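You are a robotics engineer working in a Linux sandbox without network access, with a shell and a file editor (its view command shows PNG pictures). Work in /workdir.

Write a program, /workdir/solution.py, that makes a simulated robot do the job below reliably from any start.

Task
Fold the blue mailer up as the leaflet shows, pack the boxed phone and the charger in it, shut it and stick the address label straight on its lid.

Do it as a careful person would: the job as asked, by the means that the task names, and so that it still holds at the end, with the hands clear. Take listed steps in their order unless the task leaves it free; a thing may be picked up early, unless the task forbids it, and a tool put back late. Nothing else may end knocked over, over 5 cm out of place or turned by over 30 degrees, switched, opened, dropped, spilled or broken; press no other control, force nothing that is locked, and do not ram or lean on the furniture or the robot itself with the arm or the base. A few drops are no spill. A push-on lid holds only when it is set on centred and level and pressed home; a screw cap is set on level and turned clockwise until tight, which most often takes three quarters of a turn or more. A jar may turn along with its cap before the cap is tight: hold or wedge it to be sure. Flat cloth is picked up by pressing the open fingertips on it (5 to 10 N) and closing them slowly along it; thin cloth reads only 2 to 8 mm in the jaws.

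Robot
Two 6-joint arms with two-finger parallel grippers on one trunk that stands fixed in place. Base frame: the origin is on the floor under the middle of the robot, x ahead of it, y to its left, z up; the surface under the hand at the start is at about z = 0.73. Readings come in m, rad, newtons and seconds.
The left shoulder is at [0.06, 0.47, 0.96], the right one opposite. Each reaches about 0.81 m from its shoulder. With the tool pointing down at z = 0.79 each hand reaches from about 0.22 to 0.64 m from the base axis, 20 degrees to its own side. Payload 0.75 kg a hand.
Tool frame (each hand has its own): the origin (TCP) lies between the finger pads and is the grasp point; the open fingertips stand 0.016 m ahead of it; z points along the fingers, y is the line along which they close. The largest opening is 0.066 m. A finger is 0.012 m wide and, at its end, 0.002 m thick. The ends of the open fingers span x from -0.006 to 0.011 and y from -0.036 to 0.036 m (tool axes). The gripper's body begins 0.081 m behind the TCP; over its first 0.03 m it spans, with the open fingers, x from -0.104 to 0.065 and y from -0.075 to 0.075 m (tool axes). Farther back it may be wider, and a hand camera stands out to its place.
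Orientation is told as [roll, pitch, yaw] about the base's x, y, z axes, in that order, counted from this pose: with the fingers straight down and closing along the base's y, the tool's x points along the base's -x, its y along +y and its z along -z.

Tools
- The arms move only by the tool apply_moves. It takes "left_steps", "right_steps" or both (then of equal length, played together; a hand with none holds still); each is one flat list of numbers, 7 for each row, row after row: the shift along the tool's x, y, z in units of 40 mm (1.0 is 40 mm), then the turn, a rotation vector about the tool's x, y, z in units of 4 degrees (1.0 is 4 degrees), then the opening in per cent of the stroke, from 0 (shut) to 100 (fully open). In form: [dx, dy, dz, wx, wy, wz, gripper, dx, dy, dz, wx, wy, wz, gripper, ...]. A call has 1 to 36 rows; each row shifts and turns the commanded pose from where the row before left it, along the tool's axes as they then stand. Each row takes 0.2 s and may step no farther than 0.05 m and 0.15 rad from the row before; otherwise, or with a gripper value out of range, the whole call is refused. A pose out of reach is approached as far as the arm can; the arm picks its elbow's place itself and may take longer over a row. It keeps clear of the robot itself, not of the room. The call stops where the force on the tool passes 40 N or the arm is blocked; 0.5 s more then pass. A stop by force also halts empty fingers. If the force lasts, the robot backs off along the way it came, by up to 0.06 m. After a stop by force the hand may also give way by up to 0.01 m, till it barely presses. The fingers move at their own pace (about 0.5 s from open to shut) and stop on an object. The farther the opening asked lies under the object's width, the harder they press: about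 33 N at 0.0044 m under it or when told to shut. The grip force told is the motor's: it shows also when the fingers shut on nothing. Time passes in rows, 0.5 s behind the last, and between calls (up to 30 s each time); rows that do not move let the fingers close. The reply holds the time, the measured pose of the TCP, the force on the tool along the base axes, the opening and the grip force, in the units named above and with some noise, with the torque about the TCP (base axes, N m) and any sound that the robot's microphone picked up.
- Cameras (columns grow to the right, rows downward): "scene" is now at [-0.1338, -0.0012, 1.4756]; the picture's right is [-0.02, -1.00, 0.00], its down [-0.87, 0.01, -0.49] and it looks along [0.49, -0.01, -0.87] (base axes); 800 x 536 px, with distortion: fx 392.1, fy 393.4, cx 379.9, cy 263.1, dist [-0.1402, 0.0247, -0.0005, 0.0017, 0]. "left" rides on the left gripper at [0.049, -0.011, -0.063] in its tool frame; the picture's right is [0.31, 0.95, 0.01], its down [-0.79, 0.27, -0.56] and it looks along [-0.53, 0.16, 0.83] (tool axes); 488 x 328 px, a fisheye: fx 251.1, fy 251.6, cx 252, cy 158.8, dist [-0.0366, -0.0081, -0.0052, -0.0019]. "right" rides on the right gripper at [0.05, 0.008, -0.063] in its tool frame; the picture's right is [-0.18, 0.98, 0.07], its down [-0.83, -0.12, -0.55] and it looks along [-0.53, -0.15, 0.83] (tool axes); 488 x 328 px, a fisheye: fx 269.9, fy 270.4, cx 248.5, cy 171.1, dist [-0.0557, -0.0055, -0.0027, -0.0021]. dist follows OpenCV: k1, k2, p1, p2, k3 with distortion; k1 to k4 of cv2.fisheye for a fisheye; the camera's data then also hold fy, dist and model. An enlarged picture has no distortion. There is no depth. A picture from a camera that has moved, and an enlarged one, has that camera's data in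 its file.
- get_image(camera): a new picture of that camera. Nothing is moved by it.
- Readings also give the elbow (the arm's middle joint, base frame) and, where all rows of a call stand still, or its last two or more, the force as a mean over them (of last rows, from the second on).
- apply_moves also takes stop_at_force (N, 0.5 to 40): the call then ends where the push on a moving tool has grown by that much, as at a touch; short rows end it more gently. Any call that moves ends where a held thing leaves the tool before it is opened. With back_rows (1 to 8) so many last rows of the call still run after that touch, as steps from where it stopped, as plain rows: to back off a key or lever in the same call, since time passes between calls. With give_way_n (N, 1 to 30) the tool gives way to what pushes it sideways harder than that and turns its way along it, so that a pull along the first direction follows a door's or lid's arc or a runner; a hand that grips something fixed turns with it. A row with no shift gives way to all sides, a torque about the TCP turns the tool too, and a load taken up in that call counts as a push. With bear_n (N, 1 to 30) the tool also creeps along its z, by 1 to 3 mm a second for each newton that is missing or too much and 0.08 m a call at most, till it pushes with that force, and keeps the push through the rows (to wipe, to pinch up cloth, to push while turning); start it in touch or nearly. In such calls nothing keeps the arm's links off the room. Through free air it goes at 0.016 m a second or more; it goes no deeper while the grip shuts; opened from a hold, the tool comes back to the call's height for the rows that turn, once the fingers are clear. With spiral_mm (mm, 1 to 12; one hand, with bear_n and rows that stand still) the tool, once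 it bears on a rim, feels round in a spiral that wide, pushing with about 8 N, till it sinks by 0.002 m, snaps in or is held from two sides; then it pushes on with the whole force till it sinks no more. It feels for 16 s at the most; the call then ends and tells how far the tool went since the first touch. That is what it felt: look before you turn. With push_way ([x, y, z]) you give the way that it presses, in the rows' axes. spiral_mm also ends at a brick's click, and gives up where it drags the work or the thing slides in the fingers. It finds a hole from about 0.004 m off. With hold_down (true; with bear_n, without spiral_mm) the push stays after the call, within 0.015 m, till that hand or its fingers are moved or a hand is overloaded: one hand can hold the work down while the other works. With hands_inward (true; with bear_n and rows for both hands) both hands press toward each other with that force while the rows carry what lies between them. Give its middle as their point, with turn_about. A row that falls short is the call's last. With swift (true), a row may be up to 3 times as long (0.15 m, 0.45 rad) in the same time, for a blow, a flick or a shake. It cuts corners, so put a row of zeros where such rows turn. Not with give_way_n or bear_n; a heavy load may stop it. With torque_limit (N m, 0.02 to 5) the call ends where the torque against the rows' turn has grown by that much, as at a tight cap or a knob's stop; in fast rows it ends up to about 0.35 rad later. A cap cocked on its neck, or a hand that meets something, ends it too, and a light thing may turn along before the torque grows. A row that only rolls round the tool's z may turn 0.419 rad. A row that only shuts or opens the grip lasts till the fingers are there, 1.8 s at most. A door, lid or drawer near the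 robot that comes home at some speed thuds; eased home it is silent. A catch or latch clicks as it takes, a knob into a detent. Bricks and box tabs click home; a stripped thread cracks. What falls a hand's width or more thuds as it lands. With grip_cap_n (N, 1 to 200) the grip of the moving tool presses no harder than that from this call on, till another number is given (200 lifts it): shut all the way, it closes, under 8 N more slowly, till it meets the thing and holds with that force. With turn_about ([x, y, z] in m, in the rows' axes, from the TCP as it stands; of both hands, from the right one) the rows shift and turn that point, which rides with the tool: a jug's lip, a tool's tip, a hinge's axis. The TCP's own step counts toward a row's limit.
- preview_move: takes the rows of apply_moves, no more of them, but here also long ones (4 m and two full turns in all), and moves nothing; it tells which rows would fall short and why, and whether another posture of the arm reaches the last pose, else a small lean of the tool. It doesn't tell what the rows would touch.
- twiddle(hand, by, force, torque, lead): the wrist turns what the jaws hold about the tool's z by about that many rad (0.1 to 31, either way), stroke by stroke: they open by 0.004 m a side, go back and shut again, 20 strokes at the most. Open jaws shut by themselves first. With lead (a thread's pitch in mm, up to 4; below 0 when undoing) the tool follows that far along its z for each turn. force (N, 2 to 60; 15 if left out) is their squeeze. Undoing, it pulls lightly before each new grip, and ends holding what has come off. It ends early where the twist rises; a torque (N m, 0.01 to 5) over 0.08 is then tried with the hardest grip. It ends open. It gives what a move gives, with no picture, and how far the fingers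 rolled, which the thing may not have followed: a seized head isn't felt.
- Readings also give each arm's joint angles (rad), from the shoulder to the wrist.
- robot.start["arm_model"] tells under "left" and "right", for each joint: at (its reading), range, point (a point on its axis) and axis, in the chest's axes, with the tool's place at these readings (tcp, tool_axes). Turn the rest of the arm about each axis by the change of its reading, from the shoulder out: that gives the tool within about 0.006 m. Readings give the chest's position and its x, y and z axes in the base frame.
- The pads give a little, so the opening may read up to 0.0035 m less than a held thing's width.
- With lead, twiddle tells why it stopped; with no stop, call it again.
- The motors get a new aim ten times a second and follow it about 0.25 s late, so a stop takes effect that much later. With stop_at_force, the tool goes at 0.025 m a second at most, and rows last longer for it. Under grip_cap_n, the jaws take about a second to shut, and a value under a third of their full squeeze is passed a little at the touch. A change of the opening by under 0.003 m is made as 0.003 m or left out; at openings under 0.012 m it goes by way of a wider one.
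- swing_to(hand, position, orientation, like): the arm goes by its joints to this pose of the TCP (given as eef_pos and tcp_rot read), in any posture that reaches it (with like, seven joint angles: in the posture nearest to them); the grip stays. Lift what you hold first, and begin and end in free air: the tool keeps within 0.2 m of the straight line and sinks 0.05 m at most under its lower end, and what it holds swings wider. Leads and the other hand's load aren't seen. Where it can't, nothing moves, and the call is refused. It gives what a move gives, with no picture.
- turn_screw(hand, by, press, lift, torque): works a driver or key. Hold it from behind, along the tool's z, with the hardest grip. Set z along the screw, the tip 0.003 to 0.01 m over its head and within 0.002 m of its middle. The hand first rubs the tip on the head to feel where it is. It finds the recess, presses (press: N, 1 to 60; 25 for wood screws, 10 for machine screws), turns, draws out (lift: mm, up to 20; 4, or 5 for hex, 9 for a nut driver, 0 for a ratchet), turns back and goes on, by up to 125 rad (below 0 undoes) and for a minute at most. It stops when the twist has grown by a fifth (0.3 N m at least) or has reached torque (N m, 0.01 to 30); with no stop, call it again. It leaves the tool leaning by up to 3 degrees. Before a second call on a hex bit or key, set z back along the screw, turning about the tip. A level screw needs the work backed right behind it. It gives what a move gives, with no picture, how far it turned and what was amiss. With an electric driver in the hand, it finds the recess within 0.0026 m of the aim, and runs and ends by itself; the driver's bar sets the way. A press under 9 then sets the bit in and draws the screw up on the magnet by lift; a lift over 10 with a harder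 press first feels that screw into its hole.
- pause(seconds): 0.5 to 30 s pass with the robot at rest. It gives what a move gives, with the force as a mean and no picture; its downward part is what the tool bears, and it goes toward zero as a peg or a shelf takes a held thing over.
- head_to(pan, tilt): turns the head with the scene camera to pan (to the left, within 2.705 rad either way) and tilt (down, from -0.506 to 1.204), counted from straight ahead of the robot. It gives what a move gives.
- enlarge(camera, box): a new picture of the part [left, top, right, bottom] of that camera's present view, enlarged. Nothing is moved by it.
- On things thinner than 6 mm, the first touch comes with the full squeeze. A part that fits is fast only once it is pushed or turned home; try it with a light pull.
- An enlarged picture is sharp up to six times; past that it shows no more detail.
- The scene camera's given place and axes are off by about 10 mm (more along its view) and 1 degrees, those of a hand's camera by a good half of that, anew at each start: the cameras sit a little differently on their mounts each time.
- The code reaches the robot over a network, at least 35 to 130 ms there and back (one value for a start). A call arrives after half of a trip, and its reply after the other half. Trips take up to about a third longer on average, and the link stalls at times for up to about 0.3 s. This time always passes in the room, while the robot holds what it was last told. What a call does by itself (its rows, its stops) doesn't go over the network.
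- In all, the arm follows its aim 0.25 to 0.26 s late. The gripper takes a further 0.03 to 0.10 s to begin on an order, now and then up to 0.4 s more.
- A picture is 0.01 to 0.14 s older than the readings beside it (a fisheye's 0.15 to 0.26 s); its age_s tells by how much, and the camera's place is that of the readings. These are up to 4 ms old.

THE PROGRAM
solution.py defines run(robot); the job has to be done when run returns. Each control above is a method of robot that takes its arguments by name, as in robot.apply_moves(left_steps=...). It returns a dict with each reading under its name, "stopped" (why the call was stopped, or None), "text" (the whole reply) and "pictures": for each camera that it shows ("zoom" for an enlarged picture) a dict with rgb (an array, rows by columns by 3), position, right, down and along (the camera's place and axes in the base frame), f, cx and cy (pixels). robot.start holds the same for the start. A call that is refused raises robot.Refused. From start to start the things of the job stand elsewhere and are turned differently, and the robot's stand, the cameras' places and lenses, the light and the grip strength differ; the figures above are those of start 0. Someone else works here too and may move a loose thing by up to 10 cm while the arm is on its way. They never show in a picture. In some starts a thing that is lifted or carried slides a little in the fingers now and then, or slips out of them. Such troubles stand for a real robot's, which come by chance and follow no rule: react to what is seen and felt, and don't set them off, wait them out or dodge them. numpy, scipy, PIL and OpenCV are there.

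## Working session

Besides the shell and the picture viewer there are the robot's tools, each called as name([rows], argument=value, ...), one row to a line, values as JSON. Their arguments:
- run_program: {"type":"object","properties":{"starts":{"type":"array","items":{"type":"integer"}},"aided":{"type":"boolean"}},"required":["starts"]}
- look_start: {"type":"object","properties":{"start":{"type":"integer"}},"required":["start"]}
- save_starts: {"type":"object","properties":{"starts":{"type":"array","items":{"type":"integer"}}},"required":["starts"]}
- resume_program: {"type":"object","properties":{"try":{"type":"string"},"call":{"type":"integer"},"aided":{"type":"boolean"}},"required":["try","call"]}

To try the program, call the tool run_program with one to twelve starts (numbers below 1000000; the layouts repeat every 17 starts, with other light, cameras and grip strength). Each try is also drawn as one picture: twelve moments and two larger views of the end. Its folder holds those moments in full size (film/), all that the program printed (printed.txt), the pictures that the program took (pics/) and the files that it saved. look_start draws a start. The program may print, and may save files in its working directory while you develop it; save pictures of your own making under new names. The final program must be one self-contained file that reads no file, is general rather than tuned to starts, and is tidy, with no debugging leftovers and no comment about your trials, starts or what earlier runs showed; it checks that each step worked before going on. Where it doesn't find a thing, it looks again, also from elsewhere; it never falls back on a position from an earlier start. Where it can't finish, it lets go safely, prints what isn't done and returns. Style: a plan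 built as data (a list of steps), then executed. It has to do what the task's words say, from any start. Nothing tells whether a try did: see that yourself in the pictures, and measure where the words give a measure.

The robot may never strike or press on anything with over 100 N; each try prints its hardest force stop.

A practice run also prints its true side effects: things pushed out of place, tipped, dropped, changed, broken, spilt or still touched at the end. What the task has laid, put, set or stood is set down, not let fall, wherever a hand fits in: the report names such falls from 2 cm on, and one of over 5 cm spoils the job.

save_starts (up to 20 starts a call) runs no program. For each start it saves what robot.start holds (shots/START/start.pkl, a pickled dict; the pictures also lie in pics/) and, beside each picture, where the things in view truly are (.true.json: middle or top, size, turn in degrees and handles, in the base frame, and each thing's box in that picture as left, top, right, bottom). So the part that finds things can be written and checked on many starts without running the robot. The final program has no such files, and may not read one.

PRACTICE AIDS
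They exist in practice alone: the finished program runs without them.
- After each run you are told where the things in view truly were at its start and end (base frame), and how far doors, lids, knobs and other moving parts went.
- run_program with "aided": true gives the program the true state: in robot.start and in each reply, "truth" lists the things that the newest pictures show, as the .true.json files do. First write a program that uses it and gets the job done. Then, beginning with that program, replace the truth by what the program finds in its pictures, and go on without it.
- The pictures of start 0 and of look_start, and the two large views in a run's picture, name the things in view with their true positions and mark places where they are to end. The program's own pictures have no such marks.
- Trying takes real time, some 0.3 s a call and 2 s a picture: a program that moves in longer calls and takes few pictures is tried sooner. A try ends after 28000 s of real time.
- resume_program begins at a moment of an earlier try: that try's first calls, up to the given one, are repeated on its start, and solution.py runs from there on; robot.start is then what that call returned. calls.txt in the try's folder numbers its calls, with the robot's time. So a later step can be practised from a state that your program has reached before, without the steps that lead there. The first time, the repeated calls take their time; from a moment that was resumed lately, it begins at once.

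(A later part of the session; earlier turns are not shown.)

```bash
cd /workdir && cat runs/110_start109/printed.txt | tail -20; cat runs/110_start109/out.txt | cut -c1-220 | tail -70; sed -n 520,721p src/h_job.py
```

```text
STEP 12 roll and lock the right side wall call 255 t 722
#256 roll_side R[-17 -183 35] e[3 -1 0] F[-2 -3 2] g0.0 | ro41
#258 roll_side R[-8 -80 27] e[0 2 7] F[-1 6 4] g18.3 | F84 rfe89 rbe89 ro89 rt90 ri73
#259 roll_side R[-6 -86 17] e[1 4 6] F[-2 1 6] g25.1 | ri71
#260 roll_side R[-5 -87 17] e[1 3 5] F[0 -1 0] g16.7 | rt76 ri93
#261 roll_side R[-5 -91 16] e[2 -1 4] F[1 5 0] g9.3 | rt70 ri110 box(369 65 729 y-8 t0)
roll and lock the right side wall: test
#262 release R[-2 -90 16] e[3 0 3] F[2 7 -2] g23.2 |
#263 release R[-18 -98 83] e[2 0 2] F[3 6 -2] g23.2 |
#264 release L[6 87 5] e[0 -1 2] F[0 0 -2] g16.1 | B78 rbe87 ro51 rt50 ri63
#265 release L[-25 89 68] e[-1 1 2] F[3 -3 -4] g16.1 |
#266 park |
#267 SEE t750 m0.001 box(366 72 y-7.7) err(-2 6 0.0) B79/78 lfe94/91 lbe91 ro51/51 ri110/112 rw0/7 | 
#268 park |
#269 clamp_ears L[9 90 12] e[-1 0 2] F[-3 3 3] g40.9 |
#270 clamp_ears L[9 91 4] e[-2 1 0] F[-3 2 17] g40.6 |
#272 pinch_wing R[127 -150 139] e[3 0 2] F[-6 -3 2] g42.8 |
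#273 pinch_wing R[114 -108 105] e[3 0 1] F[-5 -4 3] g42.8 |
#274 pinch_wing R[108 -107 112] e[3 1 1] F[5 5 -4] g2.2 | B77 rw20
#275 clamp_ears R[92 -109 118] e[3 1 2] F[5 6 -2] g1.9 | B86 rw8
#276 clamp_ears L[9 91 4] e[-2 1 0] F[-2 -2 16] g7.7 | lbe89
#277 clamp_ears L[9 90 4] e[-2 0 0] F[2 -3 12] g2.8 |
#278 release R[90 -111 115] e[2 -1 0] F[2 2 -3] g20.1 |
#279 release R[108 -168 153] e[3 0 1] F[5 3 -3] g20.1 |
#281 park |
#282 roll_side R[-11 -130 33] e[3 0 1] F[-2 -4 2] g62.0 |
#284 roll_side R[-6 -92 28] e[4 3 8] F[-1 -11 7] g21.1 | rfe95 rbe96 ro91 rt72 ri86 box(371 69 729 y-7 t0)
#285 roll_side R[-6 -88 12] e[1 2 1] F[0 -1 3] g25.1 | rfe89 rbe89 ro89 rt77 ri93
#286 roll_side R[-5 -89 13] e[2 1 1] F[0 2 -4] g8.4 | rt69 ri111
   TEXT 287 heard: click
#287 roll_side R[-6 -89 10] e[1 1 -6] F[5 15 10] g8.4 | F87 rt81 ri100
#288 roll_side R[-7 -90 8] e[0 0 -8] F[5 12 9] g8.4 | rt83 ri97
#289 release R[-1 -86 21] e[5 4 5] F[1 2 -3] g24.5 |
#290 release R[-18 -90 88] e[2 0 3] F[0 -1 -3] g24.5 |
#291 roll_side R[-7 -91 65] e[3 -2 -2] F[1 2 1] g2.8 | F88
#292 bear R[-7 -92 60] e[3 -3 -4] F[2 0 16] g2.8 |
#293 bear R[-7 -92 60] e[3 -3 -3] F[1 -2 17] g2.5 |
#294 bear R[-7 -92 60] e[3 -3 -1] F[0 -1 17] g2.5 |
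#295 roll_side R[-7 -89 82] e[3 0 2] F[-1 -1 -3] g2.8 |
#296 park |
#297 SEE t834 m0.003 box(368 74 y-7.4) err(-2 6 -0.1) F88/88 B88/85 L-37/-32 lfe94/90 ro89 ri180 rw0/8 | 
END 13 call 297 t 835
        else:
            self.park(**{hand: 180})
        self.bend(OTHER[hand], 0, 75, 6)
        self.go(hand, self.at(hand, (45, 195, 150), lean(75, 72, 180)), finger(start, 0, 14, 50), finger(start, 0, 14))
        self.go(hand, *map(finger, span(start, 155, 20)), step=8)
        self.wait(4)
        self.angles[hand + " wing"], self.spins[hand] = 90, 180
        self.go(hand, finger(135, 0), finger(110, 0), finger(90, 0), finger(90, 0, 0, 40), step=12)

    def on_lid(self, hand, lid, reach, y, axes, force=0, off=0):
        place, normal = spot("lid", {"back": 90, "lid": lid}, (110.4 + reach, y, -off))
        return self.at(hand, place, axes, force=force * normal)

    def reopen_lid(self):
        """Bend the lid back from where it springs to when its flap has missed."""
        def on_wall(z, force=0):
            return self.at("left", (-32, 89 + 0.5 * (z - 61), z), tilted(-8, 26, 180), force=(0, 0, -force))

        self.angles.update(lid=min(self.angles["lid"], 53), flap=62)
        self.park(left=180)
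        self.go("left", on_wall(110), on_wall(68))
        self.bear("left", on_wall(62, 12), on_wall(60, 12))
        self.hold_flap("right")
        self.bend("right", -12, 75)
        self.wait(3)
        self.bend("right", 22, 75)
        self.let_go("left", (0, 40, 40))

    def shut_lid(self):
        """The left hand squeezes the tuck flap toward the lid and sets it in behind the front wall."""
        def astride(lid, flap, opening=28.5, up=0):
            angles = {"back": 90, "lid": lid, "flap": flap}
            rear, front = spot("lid", angles, (171, 20, 0))[0], spot("flap", angles, (242, 20, 0))[0]
            axes = tilted(np.degrees(np.arcsin(unit(front - rear)[2])), 6, 90)
            return self.at("left", (rear + front) / 2 - up * axes[:, 2], axes, opening,
                           force=(0, 0, -3 * (opening < 60)))

        def lead(lid, force=3.5, off=1):
            return self.on_lid("right", lid, 66, 45, tilted(20, 60, 175), force, off)

        if self.angles["lid"] > 35:
            self.reopen_lid()
        self.hold_flap("right")
        self.park(left=90)
        self.bend("right", 52, 72)
        self.bend("right", 46, 80)
        self.go("left", astride(44, 80, 66, 70), astride(44, 80, 66, 25), step=20)
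        self.go("left", astride(44, 80, 66), step=5)
        self.release("right", 14)
        self.angles.update(lid=44, flap=112)
        self.go("left", astride(44, 80, 58), astride(44, 96, 48), astride(44, 112), step=2, rest=2)
        self.angles.update(lid=65)
        self.go("left", astride(55, 112), astride(65, 112), step=4)
        self.go("right", self.at("right", (0, 140, 130), tilted(10, 60, 180)), lead(65, 0, 30), lead(65, 0, 10))
        self.go("right", lead(65), step=3)
        self.go("left", astride(65, 112, 60), grip={"left": 0.06}, grip_cap_n=200, rest=2)
        self.angles.update(flap=104)
        self.go("left", astride(65, 112, 60, 50), self.at("left", (-40, 90, 140), tilted(0, 15, 180)), step=20)
        self.angles.update(lid=85, flap=93)
        self.go("right", lead(76), lead(85), step=3)
        self.press_lid()
        self.go("right", lead(85, 0), lead(85, 0, 13), step=3)
        self.let_go("right", (0, 20, 40))
        self.spins.update(left=180)
        self.park(right=180)
        self.angles.update(lid=90, flap=90)
        self.wait(10)
        self.leave_lid()

    def press_lid(self):
        self.go("left", *[self.on_lid("left", 90, 80, 45, tilted(0, 15, 180), 0, off) for off in (50, 16)])
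        self.go("left", self.on_lid("left", 90, 80, 45, tilted(0, 15, 180), 5), step=3, rest=2)

    def leave_lid(self):
        self.go("left", *[self.on_lid("left", 90, 80, 45, tilted(0, 15, 180), 0, off) for off in (0, 8)], step=2)
        self.let_go("left", (0, 20, 50))


class Packer(Folder):
    """Handles the phone, the charger and the label."""

    LABEL_PLACE = pose(p=mm(1, -16, LID_TOP))
    DEEPEST = 18  # Any lower, the fingers would wedge between the walls as they let go of the phone.

    def reaching(self, place):
        """The left hand's lean at a place on the table: away from the robot close by, toward the shoulder far off."""
        x, y, _ = shoulder("left") - place
        if place[0] < NEAREST:
            return 0, np.interp(place[0], [0.16, 0.2, 0.25, NEAREST], [55, 40, 18, 10])
        return np.degrees(np.arctan2(y, x)), np.degrees(np.arcsin(np.clip((np.hypot(x, y) - 0.56) / 0.215, 0, 0.6)))

    def slide(self, name, goal):
        """Press the fingertips on a thing and slide it over the table."""
        def tips(place, z, force=(0, 0, 0)):
            opening = 66 if z > 30 else 24 if tilt < 15 else 0
            return self.at("left", z * axes[:, 2] / axes[2, 2], axes, opening, force=force, frame=pose(p=place))

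        start = self.things[name].T[:3, 3]
        azimuth, tilt = max(map(self.reaching, (start, goal)), key=lambda needed: needed[1])
        axes = lean(azimuth, tilt, 100)
        start = self.close_in("left", name, tips(start, 110), tips(start, 45)).T[:3, 3]
        force = 4 * unit(goal - start) - 9 * EZ
        self.go("left", tips(start, 25), tips(start, 8))
        self.bear("left", *[tips(start, z, -9 * EZ) for z in (5, 3, 1.5, 0)])
        self.go("left", Aim(self.body.arms["left"].goal.T, force), tips(goal, 0, force), tips(goal, 0, -9 * EZ), step=8)
        self.go("left", tips(goal, 0), tips(goal, 30), tips(goal, 90), step=20)

    def pick(self, name):
        def jaws(thing, z, opening=66):
            self.spins["left"] += np.degrees(wrap(2 * (yaw_of(thing.T) - np.radians(self.spins["left"])))) / 2
            return self.at("left", (0, 0, z), lean(0, 0, self.spins["left"]), opening,
                           frame=pose(p=[*thing.T[:2, 3], self.box[2, 3]]))

        self.arrange([name], apply(self.box, 1.3 * card_points(self.angles)))
        self.spins["left"], thing = 150, self.things[name]
        thing = self.close_in("left", name, jaws(thing, 110), jaws(thing, 55))
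        self.go("left", jaws(thing, 40), jaws(thing, 24), step=7, rest=1)
        thing = thing._replace(T=pose(p=-self.miss("left")) @ thing.T)
        self.go("left", jaws(thing, 22), jaws(thing, 7), step=5, rest=1)
        if self.miss("left")[2] > 0.006:
            raise Trouble(f"a finger has landed on the {name}")
        self.go("left", jaws(thing, 7, 0), grip={"left": 0}, grip_cap_n=20, rest=6)
        width = self.gripped("left", name, 1000 * thing.size[1] - 9, 1000 * thing.size[1] + 5)
        self.grips["left"] = name
        self.go("left", jaws(thing, 40, 0), step=10, carrying=True)
        return width

    def pack(self, name, level):
        """Lay a thing lengthwise in the middle of the mailer, on what lies there up to this level."""
        def jaws(x, y, z, opening=0):
            return self.at("left", (x, y, z), lean(0, 0, 90), opening)

        self.park(left=90, right=self.spins["right"])
        width = self.pick(name)
        self.spins["left"] = 90
        self.go("left", jaws(-15, 205, 45), jaws(-10, 185, 90), jaws(-2, 0, 90), step=20, carrying=True)
        y, z = -self.slipped(80) if name == PHONE else 0, max(level + 7, self.DEEPEST)
        self.go("left", jaws(-2, y, 90), jaws(-1, y, z + 20), step=15, carrying=True)
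        self.go("left", jaws(-1, y, z), step=4, rest=1)
        self.gripped("left", name, width - 3, width + 3)
        self.go("left", jaws(-1, y, z, width + 4), grip={"left": (width + 4) / 1000}, grip_cap_n=200, rest=2)
        self.grips.pop("left", None)
        self.go("left", jaws(-1, y, z + 10, width + 4), jaws(-1, y, z + 24, width + 10), step=4)
        self.go("left", jaws(-4, y, 90, width + 10))

    def on_label(self, frame, azimuth, dip, opening=0, off=0, up=0):
        """An aim at the label's near right corner, which overhangs the feeder."""
        return self.at("right", np.array([-30, 19, up]) + off * turn(EZ, azimuth)[:, 0],
                       lean(azimuth, 90 - dip, azimuth + 90), opening, frame=frame)

    def peel(self):
        """Take the label off its feeder, and tell from which direction it is held."""
        def way_to(label):
            def room(way):
                aim = self.on_label(label.T, *way, 20, 20)
                return min(0.012, PLATFORM.clearance(apply(aim.T, wireframe(hand_parts("right", 0.02)))).min())

            return max([(109, 12), (106, 20), (103, 28), (101, 35), (98, 42)], key=room)

        label = self.things[LABEL]
        label = self.close_in("right", LABEL, self.on_label(label.T, 100, 40, 20, 30, 60),
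                              self.on_label(label.T, *way_to(label), 20, 25))
        frame, way = label.T, way_to(label)
        self.go("right", self.on_label(frame, *way, 20), step=5, rest=1)
        self.go("right", self.on_label(frame, *way), step=4, rest=4)
        self.grips["right"] = LABEL
        self.go("right", self.on_label(frame, *way, up=40), step=2.5)
        self.go("right", self.on_label(frame, *way, up=70))
        return way[0]

    def on_print(self, y, z, force=0, opening=40):
        return self.at("left", (0, y, z), tilted(0, 12, 90), opening, force=(0, 0, -force), on=self.LABEL_PLACE)

    def lay_label(self):
        """The left hand keeps the lid down while the label's edge lands, then pins that edge."""
        self.park(left=90, right=190)
        azimuth = self.peel()
        frame = self.box @ self.LABEL_PLACE
        self.go("right", self.on_label(frame, azimuth, 15, up=70), self.on_label(frame, azimuth, 15, up=45), step=20)
        frame = self.straightened(frame, azimuth)
        self.go("left", self.on_print(55, 60), self.on_print(55, 10))
        self.go("left", self.on_print(55, 0, 5), step=4)
        self.go("right", self.on_label(frame, azimuth, 15, up=40), self.on_label(frame, azimuth, 15, up=12), step=3)
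        self.go("left", self.on_print(55, 0), self.on_print(50, 14), self.on_print(10, 14), self.on_print(10, 0),
                self.on_print(10, 0, 5), step=5)
        self.go("right", self.on_label(frame, azimuth, 15, 10, up=12), rest=3)
        self.grips.pop("right", None)
        self.go("right", self.on_label(frame, azimuth, 15, 10, 26, 12), step=2)
        self.go("right", self.on_label(frame, 100, 35, 10, 70, 70))
        self.park(right=190)
        self.go("left", self.on_print(10, 0), self.on_print(10, 15), step=5)
        for y, opening in product((0, -20, 20), (18, 54)):
            self.go("left", *[self.on_print(y, z, force, opening)
                              for z, force in ((14, 0), (0, 0), (0, 6), (0, 6), (0, 6), (0, 0), (14, 0))], step=5)
        self.let_go("left")

    def press_home(self):
        self.park(left=180)
        self.press_lid()
        self.wait(4)
        self.label_when_shut = self.label_on_lid()
        self.leave_lid()
```

```bash
cd /workdir && cat src/j_plan.py
```

```text
class Rehearsal(Packer):
    """Goes through steps without moving, and notes where the hands and the card would be, in the mailer's frame."""

    def __init__(self, job, steps):
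        super().__init__(copy.copy(job.body))
        self.body.arms = copy.deepcopy(job.body.arms)
        self.box, self.angles = flat_pose(0.34, 0, job.box[2, 3], 0), dict(job.angles)
        self.poses, self.points = {hand: [] for hand in HANDS}, [card_points(self.angles)]
        for hand, arm in self.body.arms.items():
            arm.goal, arm.adrift = self.rest_aim(hand), False
            self.go(hand, arm.goal)
        self.move_mailer(self.box @ pose(p=mm(0, 1, 0)))
        for step in steps:
            step.action(self, *step.arguments)
            self.park_free_hands()
            self.angles.update(step.expected())
            self.points.append(card_points(self.angles))
        if self.angles["flap"] < 45:
            self.move_mailer(self.box @ pose(p=mm(0, 1, 0)))
        points = np.vstack(self.points)
        points = points[points[:, 2].argsort()]
        self.points = points[np.unique(np.round(points[:, :2] / 0.008), axis=0, return_index=True)[1]]

    def play(self, paths, **options):
        for aims in self.body.waypoints(paths, 0.03, 0):
            for hand, aim in zip(paths, aims):
                self.body.arms[hand].goal, self.body.arms[hand].opening = aim, aim.opening
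                self.poses[hand].append(inv(self.box) @ aim.T)
                self.points.append(apply(self.poses[hand][-1], wireframe(hand_parts(hand, aim.opening), 5)))

    def wait(self, seconds):
        pass

    def gripped(self, hand, what, low=1, high=4):
        return (low + high) / 2

    def clicked(self, since):
        return True

    def miss(self, hand):
        return np.zeros(3)

    def pick(self, name):
        return 55

    def slipped(self, level):
        return 0

    def peel(self):
        return 109

    def straightened(self, frame, azimuth):
        return frame

    def label_on_lid(self):
        return None

    def margins(self, box, obstacles):
        """The room (about mm) that joints and obstacles would leave with the mailer at this pose."""
        margins = [1000 * block.clearance(apply(box, self.points)).min() - 5 for block in obstacles]
        above = self.points[self.points[:, 2] > 0.02]
        margins.append(1000 * PLATFORM.clearance(apply(box, above)).min() - 2)
        for hand, poses in self.poses.items():
            margins += joint_room(hand, box @ np.array(poses[::3]))
        return np.array(margins)


class Job(Looker):
    """Chooses where to work, and carries out and checks the steps."""

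    def work_pose(self, rehearsal, box, angles, enough=6):
        """The mailer's pose, an unhindered push away from this one, that leaves the rehearsed steps most room."""
        def cost(T):
            lack = np.maximum(24 - rehearsal.margins(T, obstacles), 0)
            return np.sqrt((lack ** 2).sum()) + 12 * abs(yaw_of(T)) + 30 * np.linalg.norm(T[:3, 3] - box[:3, 3])

        def unhindered(T):
            room = [min(block.clearance(apply(blend(box, T, s), card)).min() for block in obstacles[1:])
                    for s in np.linspace(0, 1, 8)]
            return min(room) > min(0.008, room[0] - 0.002)

        obstacles, card = [BACKDROP, self.things[LABEL], feeder_of(self.things[LABEL])], card_points(angles)
        best = np.array([0.35, 0.03, 0])
        for pitch, count in ((0.025, 4), (0.01, 2), (0.004, 1)):
            near = best + pitch * np.array(list(product(range(-count, count + 1), repeat=3))) * [1, 1, 5]
            poses = sorted([box] + [flat_pose(x, y, box[2, 3], yaw) for x, y, yaw in near], key=cost)
            goal = next(filter(unhindered, poses))
            best = np.array([*goal[:2, 3], yaw_of(goal)])
        room = [rehearsal.margins(T, obstacles).min() for T in (box, goal)]
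        return box if room[0] > min(enough, room[1] - 4) else goal

    def make_room(self, steps):
        """Move the mailer to a good place for a whole stage, or again when it has drifted into a tight one."""
        for enough in (6 if steps in PLAN else -1, 1):
            if "flap" in self.grips.values():
                return
            goal = self.work_pose(Rehearsal(self, steps), self.box, self.angles, enough)
            if goal is self.box:
                return
            self.move_mailer(goal)
            self.park_free_hands()
            self.see()

    def swept(self):
        """The points near the table that the card and the hands will pass in the course of the job."""
        ahead, points = copy.copy(self), []
        for steps in PLAN:
            rehearsal = Rehearsal(ahead, steps)
            goal = self.work_pose(rehearsal, ahead.box, ahead.angles)
            points += [apply(blend(ahead.box, goal, s), card_points(ahead.angles)) for s in np.linspace(0.2, 1, 5)]
            points.append(apply(goal, rehearsal.points))
            ahead.box, ahead.angles = goal, rehearsal.angles
        points = np.vstack(points)
        points = points[points[:, 2] < self.box[2, 3] + 0.03]
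        return np.unique(np.round(points / 0.006) * 0.006 * [1, 1, 0], axis=0)

    def arrange(self, names, swept):
        """Slide the phone or the charger into easy reach and away from the points that will be swept."""
        def lack(name, shift):
            thing, other = self.things[name], self.things[CHARGER if name == PHONE else PHONE].points() * level
            way = [thing._replace(T=pose(p=s * shift) @ thing.T) for s in np.linspace(0, 1, 6)]
            passing = [block.clearance(np.vstack([card, other, self.clutter]) * level).min() for block in way]
            (near, _, _), (far, left, _) = way[-1].points().min(0), way[-1].points().max(0)
            return np.maximum([0.014 - way[-1].clearance(swept * level).min(), 0.035 - way[-1].clearance(other).min(),
                               -way[-1]._replace(size=mm(40, 92, 0)).clearance(self.clutter).min(initial=1),
                               np.linalg.norm((way[-1].T[:3, 3] - shoulder("left")) * level) - 0.56,
                               3 * (min(0.006, passing[0] - 0.001) - min(passing)),
                               min(0.22 - near, -shift[0]), NEAREST - way[-1].T[0, 3],
                               min(far - 0.58, shift[0]), min(left - 0.46, shift[1])], 0).sum()

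        card, level = apply(self.box, card_points(self.angles)), EX + EY
        shifts = [mm(x, y, 0) for x in range(-165, 166, 15) for y in range(-75, 256, 15)]
        for name in names:
            now = lack(name, np.zeros(3))
            if now > 0.005:
                shift = min(shifts, key=lambda shift: lack(name, shift) + 0.05 * np.linalg.norm(shift))
                if lack(name, shift) < now - 0.004:
                    self.slide(name, self.things[name].T[:3, 3] + shift + 0.006 * unit(shift))
                    self.locate(name)

    def clear_table(self):
        for name in (LABEL, PHONE, CHARGER):
            self.locate(name)
        self.go("left", self.aside("left"))
        self.clutter = self.find_clutter()
        self.arrange(sorted((PHONE, CHARGER), key=lambda name: -self.things[name].T[1, 3]) * 2, self.swept())
        self.park_free_hands()
        self.see()

    def stand_clear(self):
        """Let go of everything, of the mailer's walls last, and bring the hands to rest."""
        if self.box is None:
            return
        for _ in range(4):
            with suppress(Trouble):
                for hand in sorted(HANDS, key=lambda hand: self.grips.get(hand) in ("front", "side")):
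                    self.withdraw(hand)
                return self.park(**self.spins)
        raise Trouble("the hands can't be brought to rest")

    def withdraw(self, hand):
        T, width = self.body.arms[hand].goal.T, 1000 * self.body.reply[hand + "_grip_width"]
        if self.grips.get(hand) in (PHONE, CHARGER) and width > 30:
            self.grips.pop(hand)
            self.go(hand, Aim(pose(p=(self.box[2, 3] + TIP + 0.004 - T[2, 3]) * EZ) @ T), step=5, stop_at_force=12)
        if not any(np.allclose(T, aim.T, atol=0.03) for aim in (self.rest_aim(hand), self.aside(hand))):
            self.release(hand, min(66, width + 14))

    def done(self, step, slack):
        if callable(step.goal):
            return step.goal(self, *step.arguments)
        return all(low - slack <= self.angles[name] <= high + slack for name, (low, _, high) in step.goal.items())

    def prepare(self, step):
        for _ in range(3):
            try:
                return step.action(self)
            except Trouble as trouble:
                print(f"{step.name}: {trouble}")
                self.stand_clear()
        raise Trouble("it didn't work in three tries")

    def carry_out(self, step, following):
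        if not callable(step.goal) and self.done(step, 0):
            return
        for attempt in range(6):
            try:
                self.make_room([step] + following)
                step.action(self, *step.arguments)
                self.park_free_hands()
            except Trouble as trouble:
                print(f"{step.name}: {trouble}")
                self.stand_clear()
            self.angles.update(step.expected())
            self.see(*step.expected())
            if self.done(step, min(attempt, 3)):
                return
        raise Trouble("it didn't work in six tries")


class Step(namedtuple("Step", "name action arguments goal")):
    """The goal is a check, or gives for some creases the least, the usual and the greatest angle afterwards."""

    def expected(self):
        return {} if callable(self.goal) else {name: usual for name, (_, usual, _) in self.goal.items()}


PREPARATION = [Step("find the mailer", Job.survey, (), {}),
               Step("find the things and make room", Job.clear_table, (), {})]

# The steps of one stage are done with the mailer in one place.
PLAN = [
    [Step("lift the edge of a wing", Job.prise_wing, (), {"left wing": (7, 11, 40)}),
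     Step("raise the back wall", Job.raise_back, (), {"back": (44, 50, 100)})],
    [Step("crease the front wall", Job.crease_front, (), {"front": (8, 15, 100)}),
     Step("fold the front wall up", Job.fold_front, (), {"front": (81, 88, 105)}),
     Step("fold the back wall up", Job.fold_back, (), {"back": (70, 80, 100)}),
     *[Step(f"fold the {hand} {wall} ear in", action, (hand,), {f"{hand} {wall} ear": (78, 90, 115)})
       for wall, action in (("back", Job.fold_back_ear), ("front", Job.fold_front_ear)) for hand in HANDS]],
    [Step("bend the lid back", Job.open_lid_wide, (), {"lid": (-55, -34, -26)})],
    *[[Step(f"crease the {hand} side wall", Job.crease_side, (hand,), {hand + " outer": (6, 11, 95)}),
       Step(f"raise the {hand} side wall", Job.raise_side, (hand,), {hand + " outer": (24, 40, 95)}),
       Step(f"roll and lock the {hand} side wall", Job.roll_side, (hand,),
            {hand + " outer": (85, 90, 95), hand + " inner": (174, 180, 186)})] for hand in HANDS[::-1]],
    [Step("pack the boxed phone", Job.pack, (PHONE, 3), Job.packed),
     Step("pack the charger", Job.pack, (CHARGER, 20), Job.packed)],
    [Step("fold the tuck flap", Job.fold_flap, (), {"lid": (-25, 0, 20), "flap": (62, 75, 110)}),
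     *[Step(f"fold the {hand} wing", Job.fold_wing, (hand,), {hand + " wing": (84, 92, 120)}) for hand in HANDS[::-1]],
     Step("shut the lid", Job.shut_lid, (), Job.tucked),
     Step("stick the address label on", Job.lay_label, (), Job.labelled),
     Step("press the lid home", Job.press_home, (), Job.stays_shut)]]


def run(robot):
    job = Job(Body(robot))
    todo = [step.name for stage in [PREPARATION] + PLAN for step in stage]
    try:
        for step in PREPARATION:
            job.prepare(step)
            todo.pop(0)
        for stage in PLAN:
            for number, step in enumerate(stage, 1):
                job.carry_out(step, stage[number:])
                todo.pop(0)
        print("The mailer is packed, shut and labelled.")
    except Trouble as trouble:
        print(f"Stopped: {trouble}. Not done: {'; '.join(todo)}.")
        with suppress(Trouble):
            job.stand_clear()
```

```bash
cd /workdir && cat src/*.py > solution.py && cp -r src old/src_111 && awk 'length>120' solution.py | wc -l && python3 -c "import ast;ast.parse(open('solution.py').read())" && python3 -m pyflakes solution.py 2>/dev/null | head; grep -n "open(\|pickle\|truth\|print(" solution.py
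```

```text
0
1692:    def on_print(self, y, z, force=0, opening=40):
1702:        self.go("left", self.on_print(55, 60), self.on_print(55, 10))
1703:        self.go("left", self.on_print(55, 0, 5), step=4)
1705:        self.go("left", self.on_print(55, 0), self.on_print(50, 14), self.on_print(10, 14), self.on_print(10, 0),
1706:                self.on_print(10, 0, 5), step=5)
1712:        self.go("left", self.on_print(10, 0), self.on_print(10, 15), step=5)
1714:            self.go("left", *[self.on_print(y, z, force, opening)
2101:                print(f"{step.name}: {trouble}")
2114:                print(f"{step.name}: {trouble}")
2167:        print("The mailer is packed, shut and labelled.")
2169:        print(f"Stopped: {trouble}. Not done: {'; '.join(todo)}.")
```

run_program(starts=[135,136,137,138,139,140,141,142,143,144,145,146])

```text
start 135: the program ran to its end; ended at 1269 s after 458 calls; force stops 0; side effects: none; picture: runs/111_start135/film.png
truly, at the start (base frame, m): blue mailer middle [0.358, -0.077, 0.733], turned -79.0 degrees; boxed phone middle [0.452, 0.228, 0.74], turned -19.0 degrees; blue mailer inside top [0.362, -0.077, 0.734], turned -79.0 degrees; charger middle [0.345, 0.27, 0.74], turned -2.0 degrees; address label middle [0.513, -0.297, 0.806], turned -102.0 degrees; blue mailer right outer wall middle [0.382, -0.198, 0.733], turned to -0.0 degrees (shut 90.0, open 0.0); blue mailer right wall top middle [0.388, -0.23, 0.733], turned to -0.0 degrees (shut 90.0, open 0.0); blue mailer right front ear middle [0.302, -0.203, 0.733], turned to -0.0 degrees (shut 90.0, open 0.0); blue mailer right inner wall middle [0.394, -0.262, 0.733], turned to -0.0 degrees (shut 90.0, open 0.0); blue mailer right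 back ear middle [0.458, -0.172, 0.733], turned to 0.0 degrees (shut 90.0, open 0.0); blue mailer front wall middle [0.279, -0.093, 0.733], turned to 0.0 degrees (shut 90.0, open 0.0); blue mailer back wall middle [0.438, -0.062, 0.733], turned to -0.0 degrees (shut 90.0, open 0.0); blue mailer right lid wing middle [0.536, -0.148, 0.733], turned to 0.0 degrees (shut 90.0, open 0.0); label feeder middle [0.557, -0.307, 0.769], turned -102.0 degrees; blue mailer lid middle [0.516, -0.047, 0.733], turned to -0.0 degrees (shut 90.0, open 0.0); blue mailer left inner wall middle [0.322, 0.107, 0.733], turned to -0.0 degrees (shut 90.0, open 0.0)
truly, at the end (base frame, m): blue mailer middle [0.345, 0.063, 0.733], turned -87.0 degrees; blue mailer inside top [0.349, 0.064, 0.734], turned -87.0 degrees; charger middle [0.347, 0.064, 0.76], turned -88.0 degrees; address label middle [0.345, 0.045, 0.791], turned -88.0 degrees; blue mailer left wall top middle [0.34, 0.154, 0.792], turned to 87.6 degrees (shut 90.0, open 0.0); blue mailer right wall top middle [0.349, -0.027, 0.791], turned to 92.2 degrees (shut 90.0, open 0.0); blue mailer left outer wall middle [0.34, 0.157, 0.762], turned to 89.5 degrees (shut 90.0, open 0.0); blue mailer right outer wall middle [0.349, -0.03, 0.762], turned to 89.5 degrees (shut 90.0, open 0.0); blue mailer left front ear middle [0.311, 0.152, 0.761], turned to 89.5 degrees (shut 90.0, open 0.0); blue mailer left inner wall middle [0.34, 0.15, 0.763], turned to 91.7 degrees (shut 90.0, open 0.0); blue mailer left lid wing middle [0.342, 0.146, 0.768], turned to 89.4 degrees (shut 90.0, open 0.0); blue mailer right front ear middle [0.32, -0.028, 0.761], turned to 89.4 degrees (shut 90.0, open 0.0); blue mailer right inner wall middle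 [0.349, -0.023, 0.763], turned to 87.1 degrees (shut 90.0, open 0.0); blue mailer right lid wing middle [0.35, -0.018, 0.768], turned to 90.6 degrees (shut 90.0, open 0.0); blue mailer lid middle [0.345, 0.063, 0.789], turned to 91.4 degrees (shut 90.0, open 0.0); blue mailer front wall middle [0.293, 0.061, 0.762], turned to 89.3 degrees (shut 90.0, open 0.0)
truly, parts that move: blue mailer right outer wall turns from 90 (shut) to 0 (open) degrees: -0 at the start, -0.1 to 90.5 on the way, 89.5 at the end; blue mailer right wall top turns from 90 (shut) to 0 (open) degrees: -0 at the start, -0 to 95.3 on the way, 92.2 at the end; blue mailer right front ear turns from 90 (shut) to 0 (open) degrees: -0 at the start, -21 to 166.4 on the way, 89.4 at the end; blue mailer right inner wall turns from 90 (shut) to 0 (open) degrees: -0 at the start, -0 to 110.3 on the way, 87.1 at the end; blue mailer right back ear turns from 90 (shut) to 0 (open) degrees: 0 at the start, -1.4 to 167 on the way, 89.5 at the end; blue mailer front wall turns from 90 (shut) to 0 (open) degrees: 0 at the start, 0 to 143.9 on the way, 89.3 at the end; blue mailer back wall turns from 90 (shut) to 0 (open) degrees: -0 at the start, -0 to 109.9 on the way, 91.1 at the end; blue mailer right lid wing turns from 90 (shut) to 0 (open) degrees: 0 at the start, 0 to 156.5 on the way, 90.6 at the end
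The mailer is packed, shut and labelled.

start 136: the program ran to its end; ended at 1305 s after 485 calls; force stops 0; side effects: none; picture: runs/111_start136/film.png
truly, at the start (base frame, m): blue mailer middle [0.317, -0.063, 0.732], turned -87.0 degrees; boxed phone middle [0.468, 0.3, 0.739], turned -59.0 degrees; blue mailer inside top [0.321, -0.062, 0.733], turned -87.0 degrees; charger middle [0.259, 0.244, 0.738], turned 174.0 degrees; address label middle [0.405, -0.347, 0.805], turned -83.0 degrees; blue mailer left inner wall middle [0.306, 0.125, 0.732], turned to -0.0 degrees (shut 90.0, open 0.0); blue mailer left wall top middle [0.308, 0.093, 0.732], turned to -0.0 degrees (shut 90.0, open 0.0); blue mailer left outer wall middle [0.31, 0.06, 0.732], turned to -0.0 degrees (shut 90.0, open 0.0); blue mailer left back ear middle [0.39, 0.054, 0.732], turned to 0.0 degrees (shut 90.0, open 0.0); blue mailer right outer wall middle [0.324, -0.185, 0.732], turned to -0.0 degrees (shut 90.0, open 0.0); blue mailer left front ear middle [0.231, 0.045, 0.732], turned to -0.0 degrees (shut 90.0, open 0.0); blue mailer right back ear middle [0.403, -0.17, 0.732], turned to 0.0 degrees (shut 90.0, open 0.0); blue mailer back wall middle [0.398, -0.058, 0.732], turned to -0.0 degrees (shut 90.0, open 0.0); blue mailer right wall top middle [0.326, -0.218, 0.732], turned to -0.0 degrees (shut 90.0, open 0.0); blue mailer right front ear middle [0.244, -0.179, 0.732], turned to -0.0 degrees (shut 90.0, open 0.0); blue mailer front wall middle [0.237, -0.067, 0.732], turned to 0.0 degrees (shut 90.0, open 0.0)
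truly, at the end (base frame, m): blue mailer middle [0.343, 0.054, 0.732], turned -87.0 degrees; charger middle [0.344, 0.046, 0.758], turned 90.0 degrees; address label middle [0.348, 0.036, 0.79], turned -87.0 degrees; blue mailer left wall top middle [0.338, 0.144, 0.79], turned to 94.4 degrees (shut 90.0, open 0.0); blue mailer right wall top middle [0.348, -0.036, 0.791], turned to 91.8 degrees (shut 90.0, open 0.0); blue mailer left outer wall middle [0.338, 0.148, 0.761], turned to 89.6 degrees (shut 90.0, open 0.0); blue mailer right outer wall middle [0.348, -0.039, 0.761], turned to 89.5 degrees (shut 90.0, open 0.0); blue mailer left front ear middle [0.309, 0.143, 0.76], turned to 89.4 degrees (shut 90.0, open 0.0); blue mailer right front ear middle [0.319, -0.037, 0.76], turned to 89.4 degrees (shut 90.0, open 0.0); blue mailer right lid wing middle [0.349, -0.028, 0.767], turned to 89.1 degrees (shut 90.0, open 0.0); blue mailer left inner wall middle [0.339, 0.141, 0.762], turned to 84.9 degrees (shut 90.0, open 0.0); blue mailer right inner wall middle [0.348, -0.032, 0.762], turned to 87.5 degrees (shut 90.0, open 0.0); blue mailer left lid wing middle [0.34, 0.136, 0.767], turned to 91.7 degrees (shut 90.0, open 0.0); blue mailer lid middle [0.344, 0.054, 0.788], turned to 91.5 degrees (shut 90.0, open 0.0); label feeder middle [0.449, -0.342, 0.768], turned -83.0 degrees; blue mailer front wall middle [0.291, 0.051, 0.761], turned to 89.3 degrees (shut 90.0, open 0.0)
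truly, parts that move: blue mailer left inner wall turns from 90 (shut) to 0 (open) degrees: -0 at the start, -0 to 110.4 on the way, 84.9 at the end; blue mailer left wall top turns from 90 (shut) to 0 (open) degrees: -0 at the start, -0 to 99 on the way, 94.4 at the end; blue mailer left outer wall turns from 90 (shut) to 0 (open) degrees: -0 at the start, -0.1 to 90.5 on the way, 89.6 at the end; blue mailer left back ear turns from 90 (shut) to 0 (open) degrees: 0 at the start, -8.1 to 171.2 on the way, 89.5 at the end; blue mailer right outer wall turns from 90 (shut) to 0 (open) degrees: -0 at the start, -0 to 90.5 on the way, 89.5 at the end; blue mailer left front ear turns from 90 (shut) to 0 (open) degrees: -0 at the start, -17.6 to 171.7 on the way, 89.4 at the end; blue mailer right back ear turns from 90 (shut) to 0 (open) degrees: 0 at the start, -1.2 to 163.4 on the way, 89.5 at the end; blue mailer back wall turns from 90 (shut) to 0 (open) degrees: -0 at the start, -0 to 140.1 on the way, 91.2 at the end
find the things and make room: the boxed phone has been moved
The mailer is packed, shut and labelled.

start 137: the program ran to its end; ended at 1310 s after 497 calls; force stops 0; side effects: none; picture: runs/111_start137/film.png
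truly, at the start (base frame, m): blue mailer middle [0.324, -0.037, 0.734], turned -94.0 degrees; boxed phone middle [0.395, 0.352, 0.741], turned -53.0 degrees; blue mailer inside top [0.328, -0.037, 0.736], turned -94.0 degrees; charger middle [0.27, 0.309, 0.742], turned -124.0 degrees; address label middle [0.507, -0.308, 0.808], turned -49.0 degrees; blue mailer right outer wall middle [0.317, -0.159, 0.734], turned to -0.0 degrees (shut 90.0, open 0.0); blue mailer left inner wall middle [0.336, 0.151, 0.734], turned to -0.0 degrees (shut 90.0, open 0.0); blue mailer right wall top middle [0.314, -0.192, 0.734], turned to -0.0 degrees (shut 90.0, open 0.0); blue mailer right back ear middle [0.397, -0.154, 0.734], turned to 0.0 degrees (shut 90.0, open 0.0); blue mailer left wall top middle [0.334, 0.119, 0.734], turned to -0.0 degrees (shut 90.0, open 0.0); blue mailer right front ear middle [0.238, -0.144, 0.734], turned to -0.0 degrees (shut 90.0, open 0.0); blue mailer right inner wall middle [0.312, -0.224, 0.734], turned to -0.0 degrees (shut 90.0, open 0.0); blue mailer back wall middle [0.405, -0.042, 0.734], turned to -0.0 degrees (shut 90.0, open 0.0); blue mailer left outer wall middle [0.332, 0.086, 0.734], turned to -0.0 degrees (shut 90.0, open 0.0); blue mailer front wall middle [0.244, -0.031, 0.734], turned to 0.0 degrees (shut 90.0, open 0.0); blue mailer left back ear middle [0.411, 0.071, 0.734], turned to 0.0 degrees (shut 90.0, open 0.0)
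truly, at the end (base frame, m): blue mailer middle [0.345, 0.079, 0.734], turned -85.0 degrees; charger middle [0.346, 0.073, 0.762], turned 94.0 degrees; address label middle [0.347, 0.062, 0.793], turned -85.0 degrees; blue mailer left wall top middle [0.338, 0.169, 0.794], turned to 85.1 degrees (shut 90.0, open 0.0); blue mailer right wall top middle [0.353, -0.01, 0.794], turned to 89.3 degrees (shut 90.0, open 0.0); blue mailer left outer wall middle [0.337, 0.173, 0.764], turned to 89.5 degrees (shut 90.0, open 0.0); blue mailer right outer wall middle [0.353, -0.014, 0.764], turned to 89.5 degrees (shut 90.0, open 0.0); blue mailer left front ear middle [0.308, 0.167, 0.763], turned to 89.4 degrees (shut 90.0, open 0.0); blue mailer right front ear middle [0.324, -0.013, 0.763], turned to 89.4 degrees (shut 90.0, open 0.0); blue mailer left inner wall middle [0.338, 0.166, 0.765], turned to 94.2 degrees (shut 90.0, open 0.0); blue mailer right inner wall middle [0.353, -0.007, 0.765], turned to 90.0 degrees (shut 90.0, open 0.0); blue mailer left lid wing middle [0.34, 0.161, 0.77], turned to 89.9 degrees (shut 90.0, open 0.0); blue mailer right lid wing middle [0.353, -0.001, 0.77], turned to 93.2 degrees (shut 90.0, open 0.0); blue mailer lid middle [0.346, 0.08, 0.791], turned to 91.5 degrees (shut 90.0, open 0.0); blue mailer front wall middle [0.294, 0.075, 0.764], turned to 89.3 degrees (shut 90.0, open 0.0); blue mailer tuck flap middle [0.297, 0.075, 0.763], turned to 88.1 degrees (shut 90.0, open 0.0)
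truly, parts that move: blue mailer right outer wall turns from 90 (shut) to 0 (open) degrees: -0 at the start, -0 to 90.4 on the way, 89.5 at the end; blue mailer left inner wall turns from 90 (shut) to 0 (open) degrees: -0 at the start, -0 to 110.9 on the way, 94.2 at the end; blue mailer right wall top turns from 90 (shut) to 0 (open) degrees: -0 at the start, -0 to 90 on the way, 89.3 at the end; blue mailer right back ear turns from 90 (shut) to 0 (open) degrees: 0 at the start, -1.2 to 166.7 on the way, 89.5 at the end; blue mailer left wall top turns from 90 (shut) to 0 (open) degrees: -0 at the start, -0 to 99.5 on the way, 85.1 at the end; blue mailer right front ear turns from 90 (shut) to 0 (open) degrees: -0 at the start, -10.3 to 168.5 on the way, 89.4 at the end; blue mailer right inner wall turns from 90 (shut) to 0 (open) degrees: -0 at the start, -0 to 110.7 on the way, 90 at the end; blue mailer back wall turns from 90 (shut) to 0 (open) degrees: -0 at the start, -0.1 to 103.3 on the way, 91.1 at the end
The mailer is packed, shut and labelled.

start 138: the program ran to its end; ended at 1225 s after 432 calls; force stops 0; side effects: none; picture: runs/111_start138/film.png
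truly, at the start (base frame, m): blue mailer middle [0.351, -0.075, 0.733], turned -105.0 degrees; boxed phone middle [0.492, 0.336, 0.74], turned -8.0 degrees; blue mailer inside top [0.354, -0.076, 0.735], turned -105.0 degrees; charger middle [0.286, 0.322, 0.741], turned -132.0 degrees; address label middle [0.458, -0.343, 0.807], turned -114.0 degrees; blue mailer right back ear middle [0.398, -0.205, 0.733], turned to 0.0 degrees (shut 90.0, open 0.0); blue mailer right outer wall middle [0.318, -0.194, 0.733], turned to -0.0 degrees (shut 90.0, open 0.0); blue mailer right wall top middle [0.31, -0.226, 0.733], turned to -0.0 degrees (shut 90.0, open 0.0); blue mailer right inner wall middle [0.301, -0.256, 0.733], turned to -0.0 degrees (shut 90.0, open 0.0); blue mailer back wall middle [0.429, -0.097, 0.733], turned to -0.0 degrees (shut 90.0, open 0.0); blue mailer right lid wing middle [0.478, -0.217, 0.733], turned to 0.0 degrees (shut 90.0, open 0.0); blue mailer left inner wall middle [0.4, 0.106, 0.733], turned to -0.0 degrees (shut 90.0, open 0.0); blue mailer right front ear middle [0.244, -0.163, 0.733], turned to -0.0 degrees (shut 90.0, open 0.0); blue mailer left wall top middle [0.392, 0.075, 0.733], turned to -0.0 degrees (shut 90.0, open 0.0); blue mailer lid middle [0.505, -0.117, 0.733], turned to -0.0 degrees (shut 90.0, open 0.0); blue mailer front wall middle [0.273, -0.054, 0.733], turned to 0.0 degrees (shut 90.0, open 0.0)
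truly, at the end (base frame, m): blue mailer middle [0.337, 0.053, 0.733], turned -86.0 degrees; charger middle [0.339, 0.045, 0.761], turned 94.0 degrees; address label middle [0.335, 0.035, 0.792], turned -86.0 degrees; blue mailer right wall top middle [0.343, -0.037, 0.792], turned to 92.2 degrees (shut 90.0, open 0.0); blue mailer left wall top middle [0.331, 0.143, 0.792], turned to 92.3 degrees (shut 90.0, open 0.0); blue mailer right outer wall middle [0.343, -0.04, 0.763], turned to 89.5 degrees (shut 90.0, open 0.0); blue mailer left outer wall middle [0.331, 0.146, 0.763], turned to 89.5 degrees (shut 90.0, open 0.0); blue mailer right front ear middle [0.314, -0.039, 0.762], turned to 89.4 degrees (shut 90.0, open 0.0); blue mailer right lid wing middle [0.344, -0.029, 0.769], turned to 89.0 degrees (shut 90.0, open 0.0); blue mailer left front ear middle [0.302, 0.141, 0.762], turned to 89.4 degrees (shut 90.0, open 0.0); blue mailer right inner wall middle [0.343, -0.033, 0.763], turned to 87.1 degrees (shut 90.0, open 0.0); blue mailer left inner wall middle [0.331, 0.139, 0.763], turned to 87.0 degrees (shut 90.0, open 0.0); blue mailer left lid wing middle [0.333, 0.134, 0.769], turned to 93.3 degrees (shut 90.0, open 0.0); blue mailer lid middle [0.337, 0.053, 0.79], turned to 91.5 degrees (shut 90.0, open 0.0); blue mailer front wall middle [0.285, 0.05, 0.763], turned to 89.3 degrees (shut 90.0, open 0.0); blue mailer tuck flap middle [0.288, 0.05, 0.762], turned to 88.1 degrees (shut 90.0, open 0.0)
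truly, parts that move: blue mailer right back ear turns from 90 (shut) to 0 (open) degrees: 0 at the start, -1.3 to 169.4 on the way, 89.5 at the end; blue mailer right outer wall turns from 90 (shut) to 0 (open) degrees: -0 at the start, -0 to 90.5 on the way, 89.5 at the end; blue mailer right wall top turns from 90 (shut) to 0 (open) degrees: -0 at the start, -0 to 94.4 on the way, 92.2 at the end; blue mailer right inner wall turns from 90 (shut) to 0 (open) degrees: -0 at the start, -0 to 110.6 on the way, 87.1 at the end; blue mailer back wall turns from 90 (shut) to 0 (open) degrees: -0 at the start, -0 to 108.8 on the way, 91.2 at the end; blue mailer right lid wing turns from 90 (shut) to 0 (open) degrees: 0 at the start, 0 to 149.9 on the way, 89 at the end; blue mailer left inner wall turns from 90 (shut) to 0 (open) degrees: -0 at the start, -0 to 110.4 on the way, 87 at the end; blue mailer right front ear turns from 90 (shut) to 0 (open) degrees: -0 at the start, -14.4 to 171.8 on the way, 89.4 at the end
The mailer is packed, shut and labelled.

start 139: the program ran to its end; ended at 1308 s after 476 calls; force stops 1, the hardest at 42 N; side effects: none; picture: runs/111_start139/film.png
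truly, at the start (base frame, m): blue mailer middle [0.335, 0.025, 0.737], turned -100.0 degrees; boxed phone middle [0.576, 0.292, 0.744], turned 131.0 degrees; blue mailer inside top [0.339, 0.024, 0.738], turned -100.0 degrees; charger middle [0.388, 0.339, 0.744], turned 124.0 degrees; address label middle [0.278, -0.305, 0.811], turned -94.0 degrees; blue mailer right outer wall middle [0.313, -0.096, 0.737], turned to -0.0 degrees (shut 90.0, open 0.0); blue mailer right wall top middle [0.307, -0.129, 0.737], turned to -0.0 degrees (shut 90.0, open 0.0); blue mailer right inner wall middle [0.302, -0.16, 0.737], turned to -0.0 degrees (shut 90.0, open 0.0); blue mailer right back ear middle [0.393, -0.1, 0.737], turned to 0.0 degrees (shut 90.0, open 0.0); blue mailer left inner wall middle [0.368, 0.21, 0.737], turned to -0.0 degrees (shut 90.0, open 0.0); blue mailer left wall top middle [0.362, 0.178, 0.737], turned to -0.0 degrees (shut 90.0, open 0.0); blue mailer right front ear middle [0.237, -0.072, 0.737], turned to -0.0 degrees (shut 90.0, open 0.0); blue mailer left outer wall middle [0.356, 0.146, 0.737], turned to -0.0 degrees (shut 90.0, open 0.0); blue mailer right lid wing middle [0.475, -0.105, 0.737], turned to 0.0 degrees (shut 90.0, open 0.0); label feeder middle [0.323, -0.309, 0.773], turned -94.0 degrees; blue mailer left front ear middle [0.276, 0.15, 0.737], turned to -0.0 degrees (shut 90.0, open 0.0)
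truly, at the end (base frame, m): blue mailer middle [0.329, 0.148, 0.737], turned -81.0 degrees; charger middle [0.333, 0.132, 0.764], turned 97.0 degrees; address label middle [0.331, 0.132, 0.795], turned -81.0 degrees; blue mailer right wall top middle [0.343, 0.059, 0.796], turned to 93.0 degrees (shut 90.0, open 0.0); blue mailer left wall top middle [0.315, 0.237, 0.796], turned to 90.5 degrees (shut 90.0, open 0.0); blue mailer right outer wall middle [0.343, 0.056, 0.767], turned to 89.5 degrees (shut 90.0, open 0.0); blue mailer left outer wall middle [0.314, 0.24, 0.767], turned to 89.5 degrees (shut 90.0, open 0.0); blue mailer right front ear middle [0.314, 0.055, 0.765], turned to 89.4 degrees (shut 90.0, open 0.0); blue mailer left front ear middle [0.286, 0.233, 0.765], turned to 89.4 degrees (shut 90.0, open 0.0); blue mailer right lid wing middle [0.343, 0.067, 0.772], turned to 89.0 degrees (shut 90.0, open 0.0); blue mailer right inner wall middle [0.342, 0.063, 0.767], turned to 86.3 degrees (shut 90.0, open 0.0); blue mailer left inner wall middle [0.315, 0.233, 0.767], turned to 88.8 degrees (shut 90.0, open 0.0); blue mailer left lid wing middle [0.317, 0.229, 0.772], turned to 91.0 degrees (shut 90.0, open 0.0); blue mailer lid middle [0.329, 0.148, 0.793], turned to 91.5 degrees (shut 90.0, open 0.0); blue mailer front wall middle [0.278, 0.14, 0.766], turned to 89.3 degrees (shut 90.0, open 0.0); blue mailer tuck flap middle [0.28, 0.141, 0.765], turned to 88.1 degrees (shut 90.0, open 0.0)
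truly, parts that move: blue mailer right outer wall turns from 90 (shut) to 0 (open) degrees: -0 at the start, -0 to 90.4 on the way, 89.5 at the end; blue mailer right wall top turns from 90 (shut) to 0 (open) degrees: -0 at the start, -0 to 96.6 on the way, 93 at the end; blue mailer right inner wall turns from 90 (shut) to 0 (open) degrees: -0 at the start, -0 to 110.4 on the way, 86.3 at the end; blue mailer right back ear turns from 90 (shut) to 0 (open) degrees: 0 at the start, -1.3 to 166 on the way, 89.5 at the end; blue mailer left inner wall turns from 90 (shut) to 0 (open) degrees: -0 at the start, -0 to 110.6 on the way, 88.8 at the end; blue mailer left wall top turns from 90 (shut) to 0 (open) degrees: -0 at the start, -0 to 99.3 on the way, 90.5 at the end; blue mailer right front ear turns from 90 (shut) to 0 (open) degrees: -0 at the start, -19.5 to 168.7 on the way, 89.4 at the end; blue mailer left outer wall turns from 90 (shut) to 0 (open) degrees: -0 at the start, -0.1 to 90.5 on the way, 89.5 at the end
crease the right side wall: stopped in row 1 (left hand): the force on the tool passed its limit at 42 N (the readings are from after the stop)
The mailer is packed, shut and labelled.

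start 140: the program ran to its end; ended at 1214 s after 440 calls; force stops 0; side effects: none; picture: runs/111_start140/film.png
truly, at the start (base frame, m): blue mailer middle [0.355, -0.042, 0.727], turned -88.0 degrees; boxed phone middle [0.532, 0.398, 0.734], turned 56.0 degrees; blue mailer inside top [0.359, -0.042, 0.728], turned -88.0 degrees; charger middle [0.443, 0.217, 0.734], turned -104.0 degrees; address label middle [0.49, -0.326, 0.801], turned -93.0 degrees; blue mailer right outer wall middle [0.36, -0.165, 0.727], turned to -0.0 degrees (shut 90.0, open 0.0); blue mailer front wall middle [0.275, -0.045, 0.727], turned to 0.0 degrees (shut 90.0, open 0.0); blue mailer right front ear middle [0.28, -0.158, 0.727], turned to -0.0 degrees (shut 90.0, open 0.0); blue mailer right wall top middle [0.361, -0.198, 0.727], turned to -0.0 degrees (shut 90.0, open 0.0); blue mailer back wall middle [0.436, -0.039, 0.727], turned to -0.0 degrees (shut 90.0, open 0.0); blue mailer right back ear middle [0.439, -0.151, 0.727], turned to 0.0 degrees (shut 90.0, open 0.0); blue mailer right inner wall middle [0.363, -0.23, 0.727], turned to -0.0 degrees (shut 90.0, open 0.0); blue mailer left inner wall middle [0.348, 0.146, 0.727], turned to -0.0 degrees (shut 90.0, open 0.0); blue mailer left wall top middle [0.349, 0.114, 0.727], turned to -0.0 degrees (shut 90.0, open 0.0); blue mailer left outer wall middle [0.351, 0.081, 0.727], turned to -0.0 degrees (shut 90.0, open 0.0); blue mailer left front ear middle [0.271, 0.067, 0.727], turned to -0.0 degrees (shut 90.0, open 0.0)
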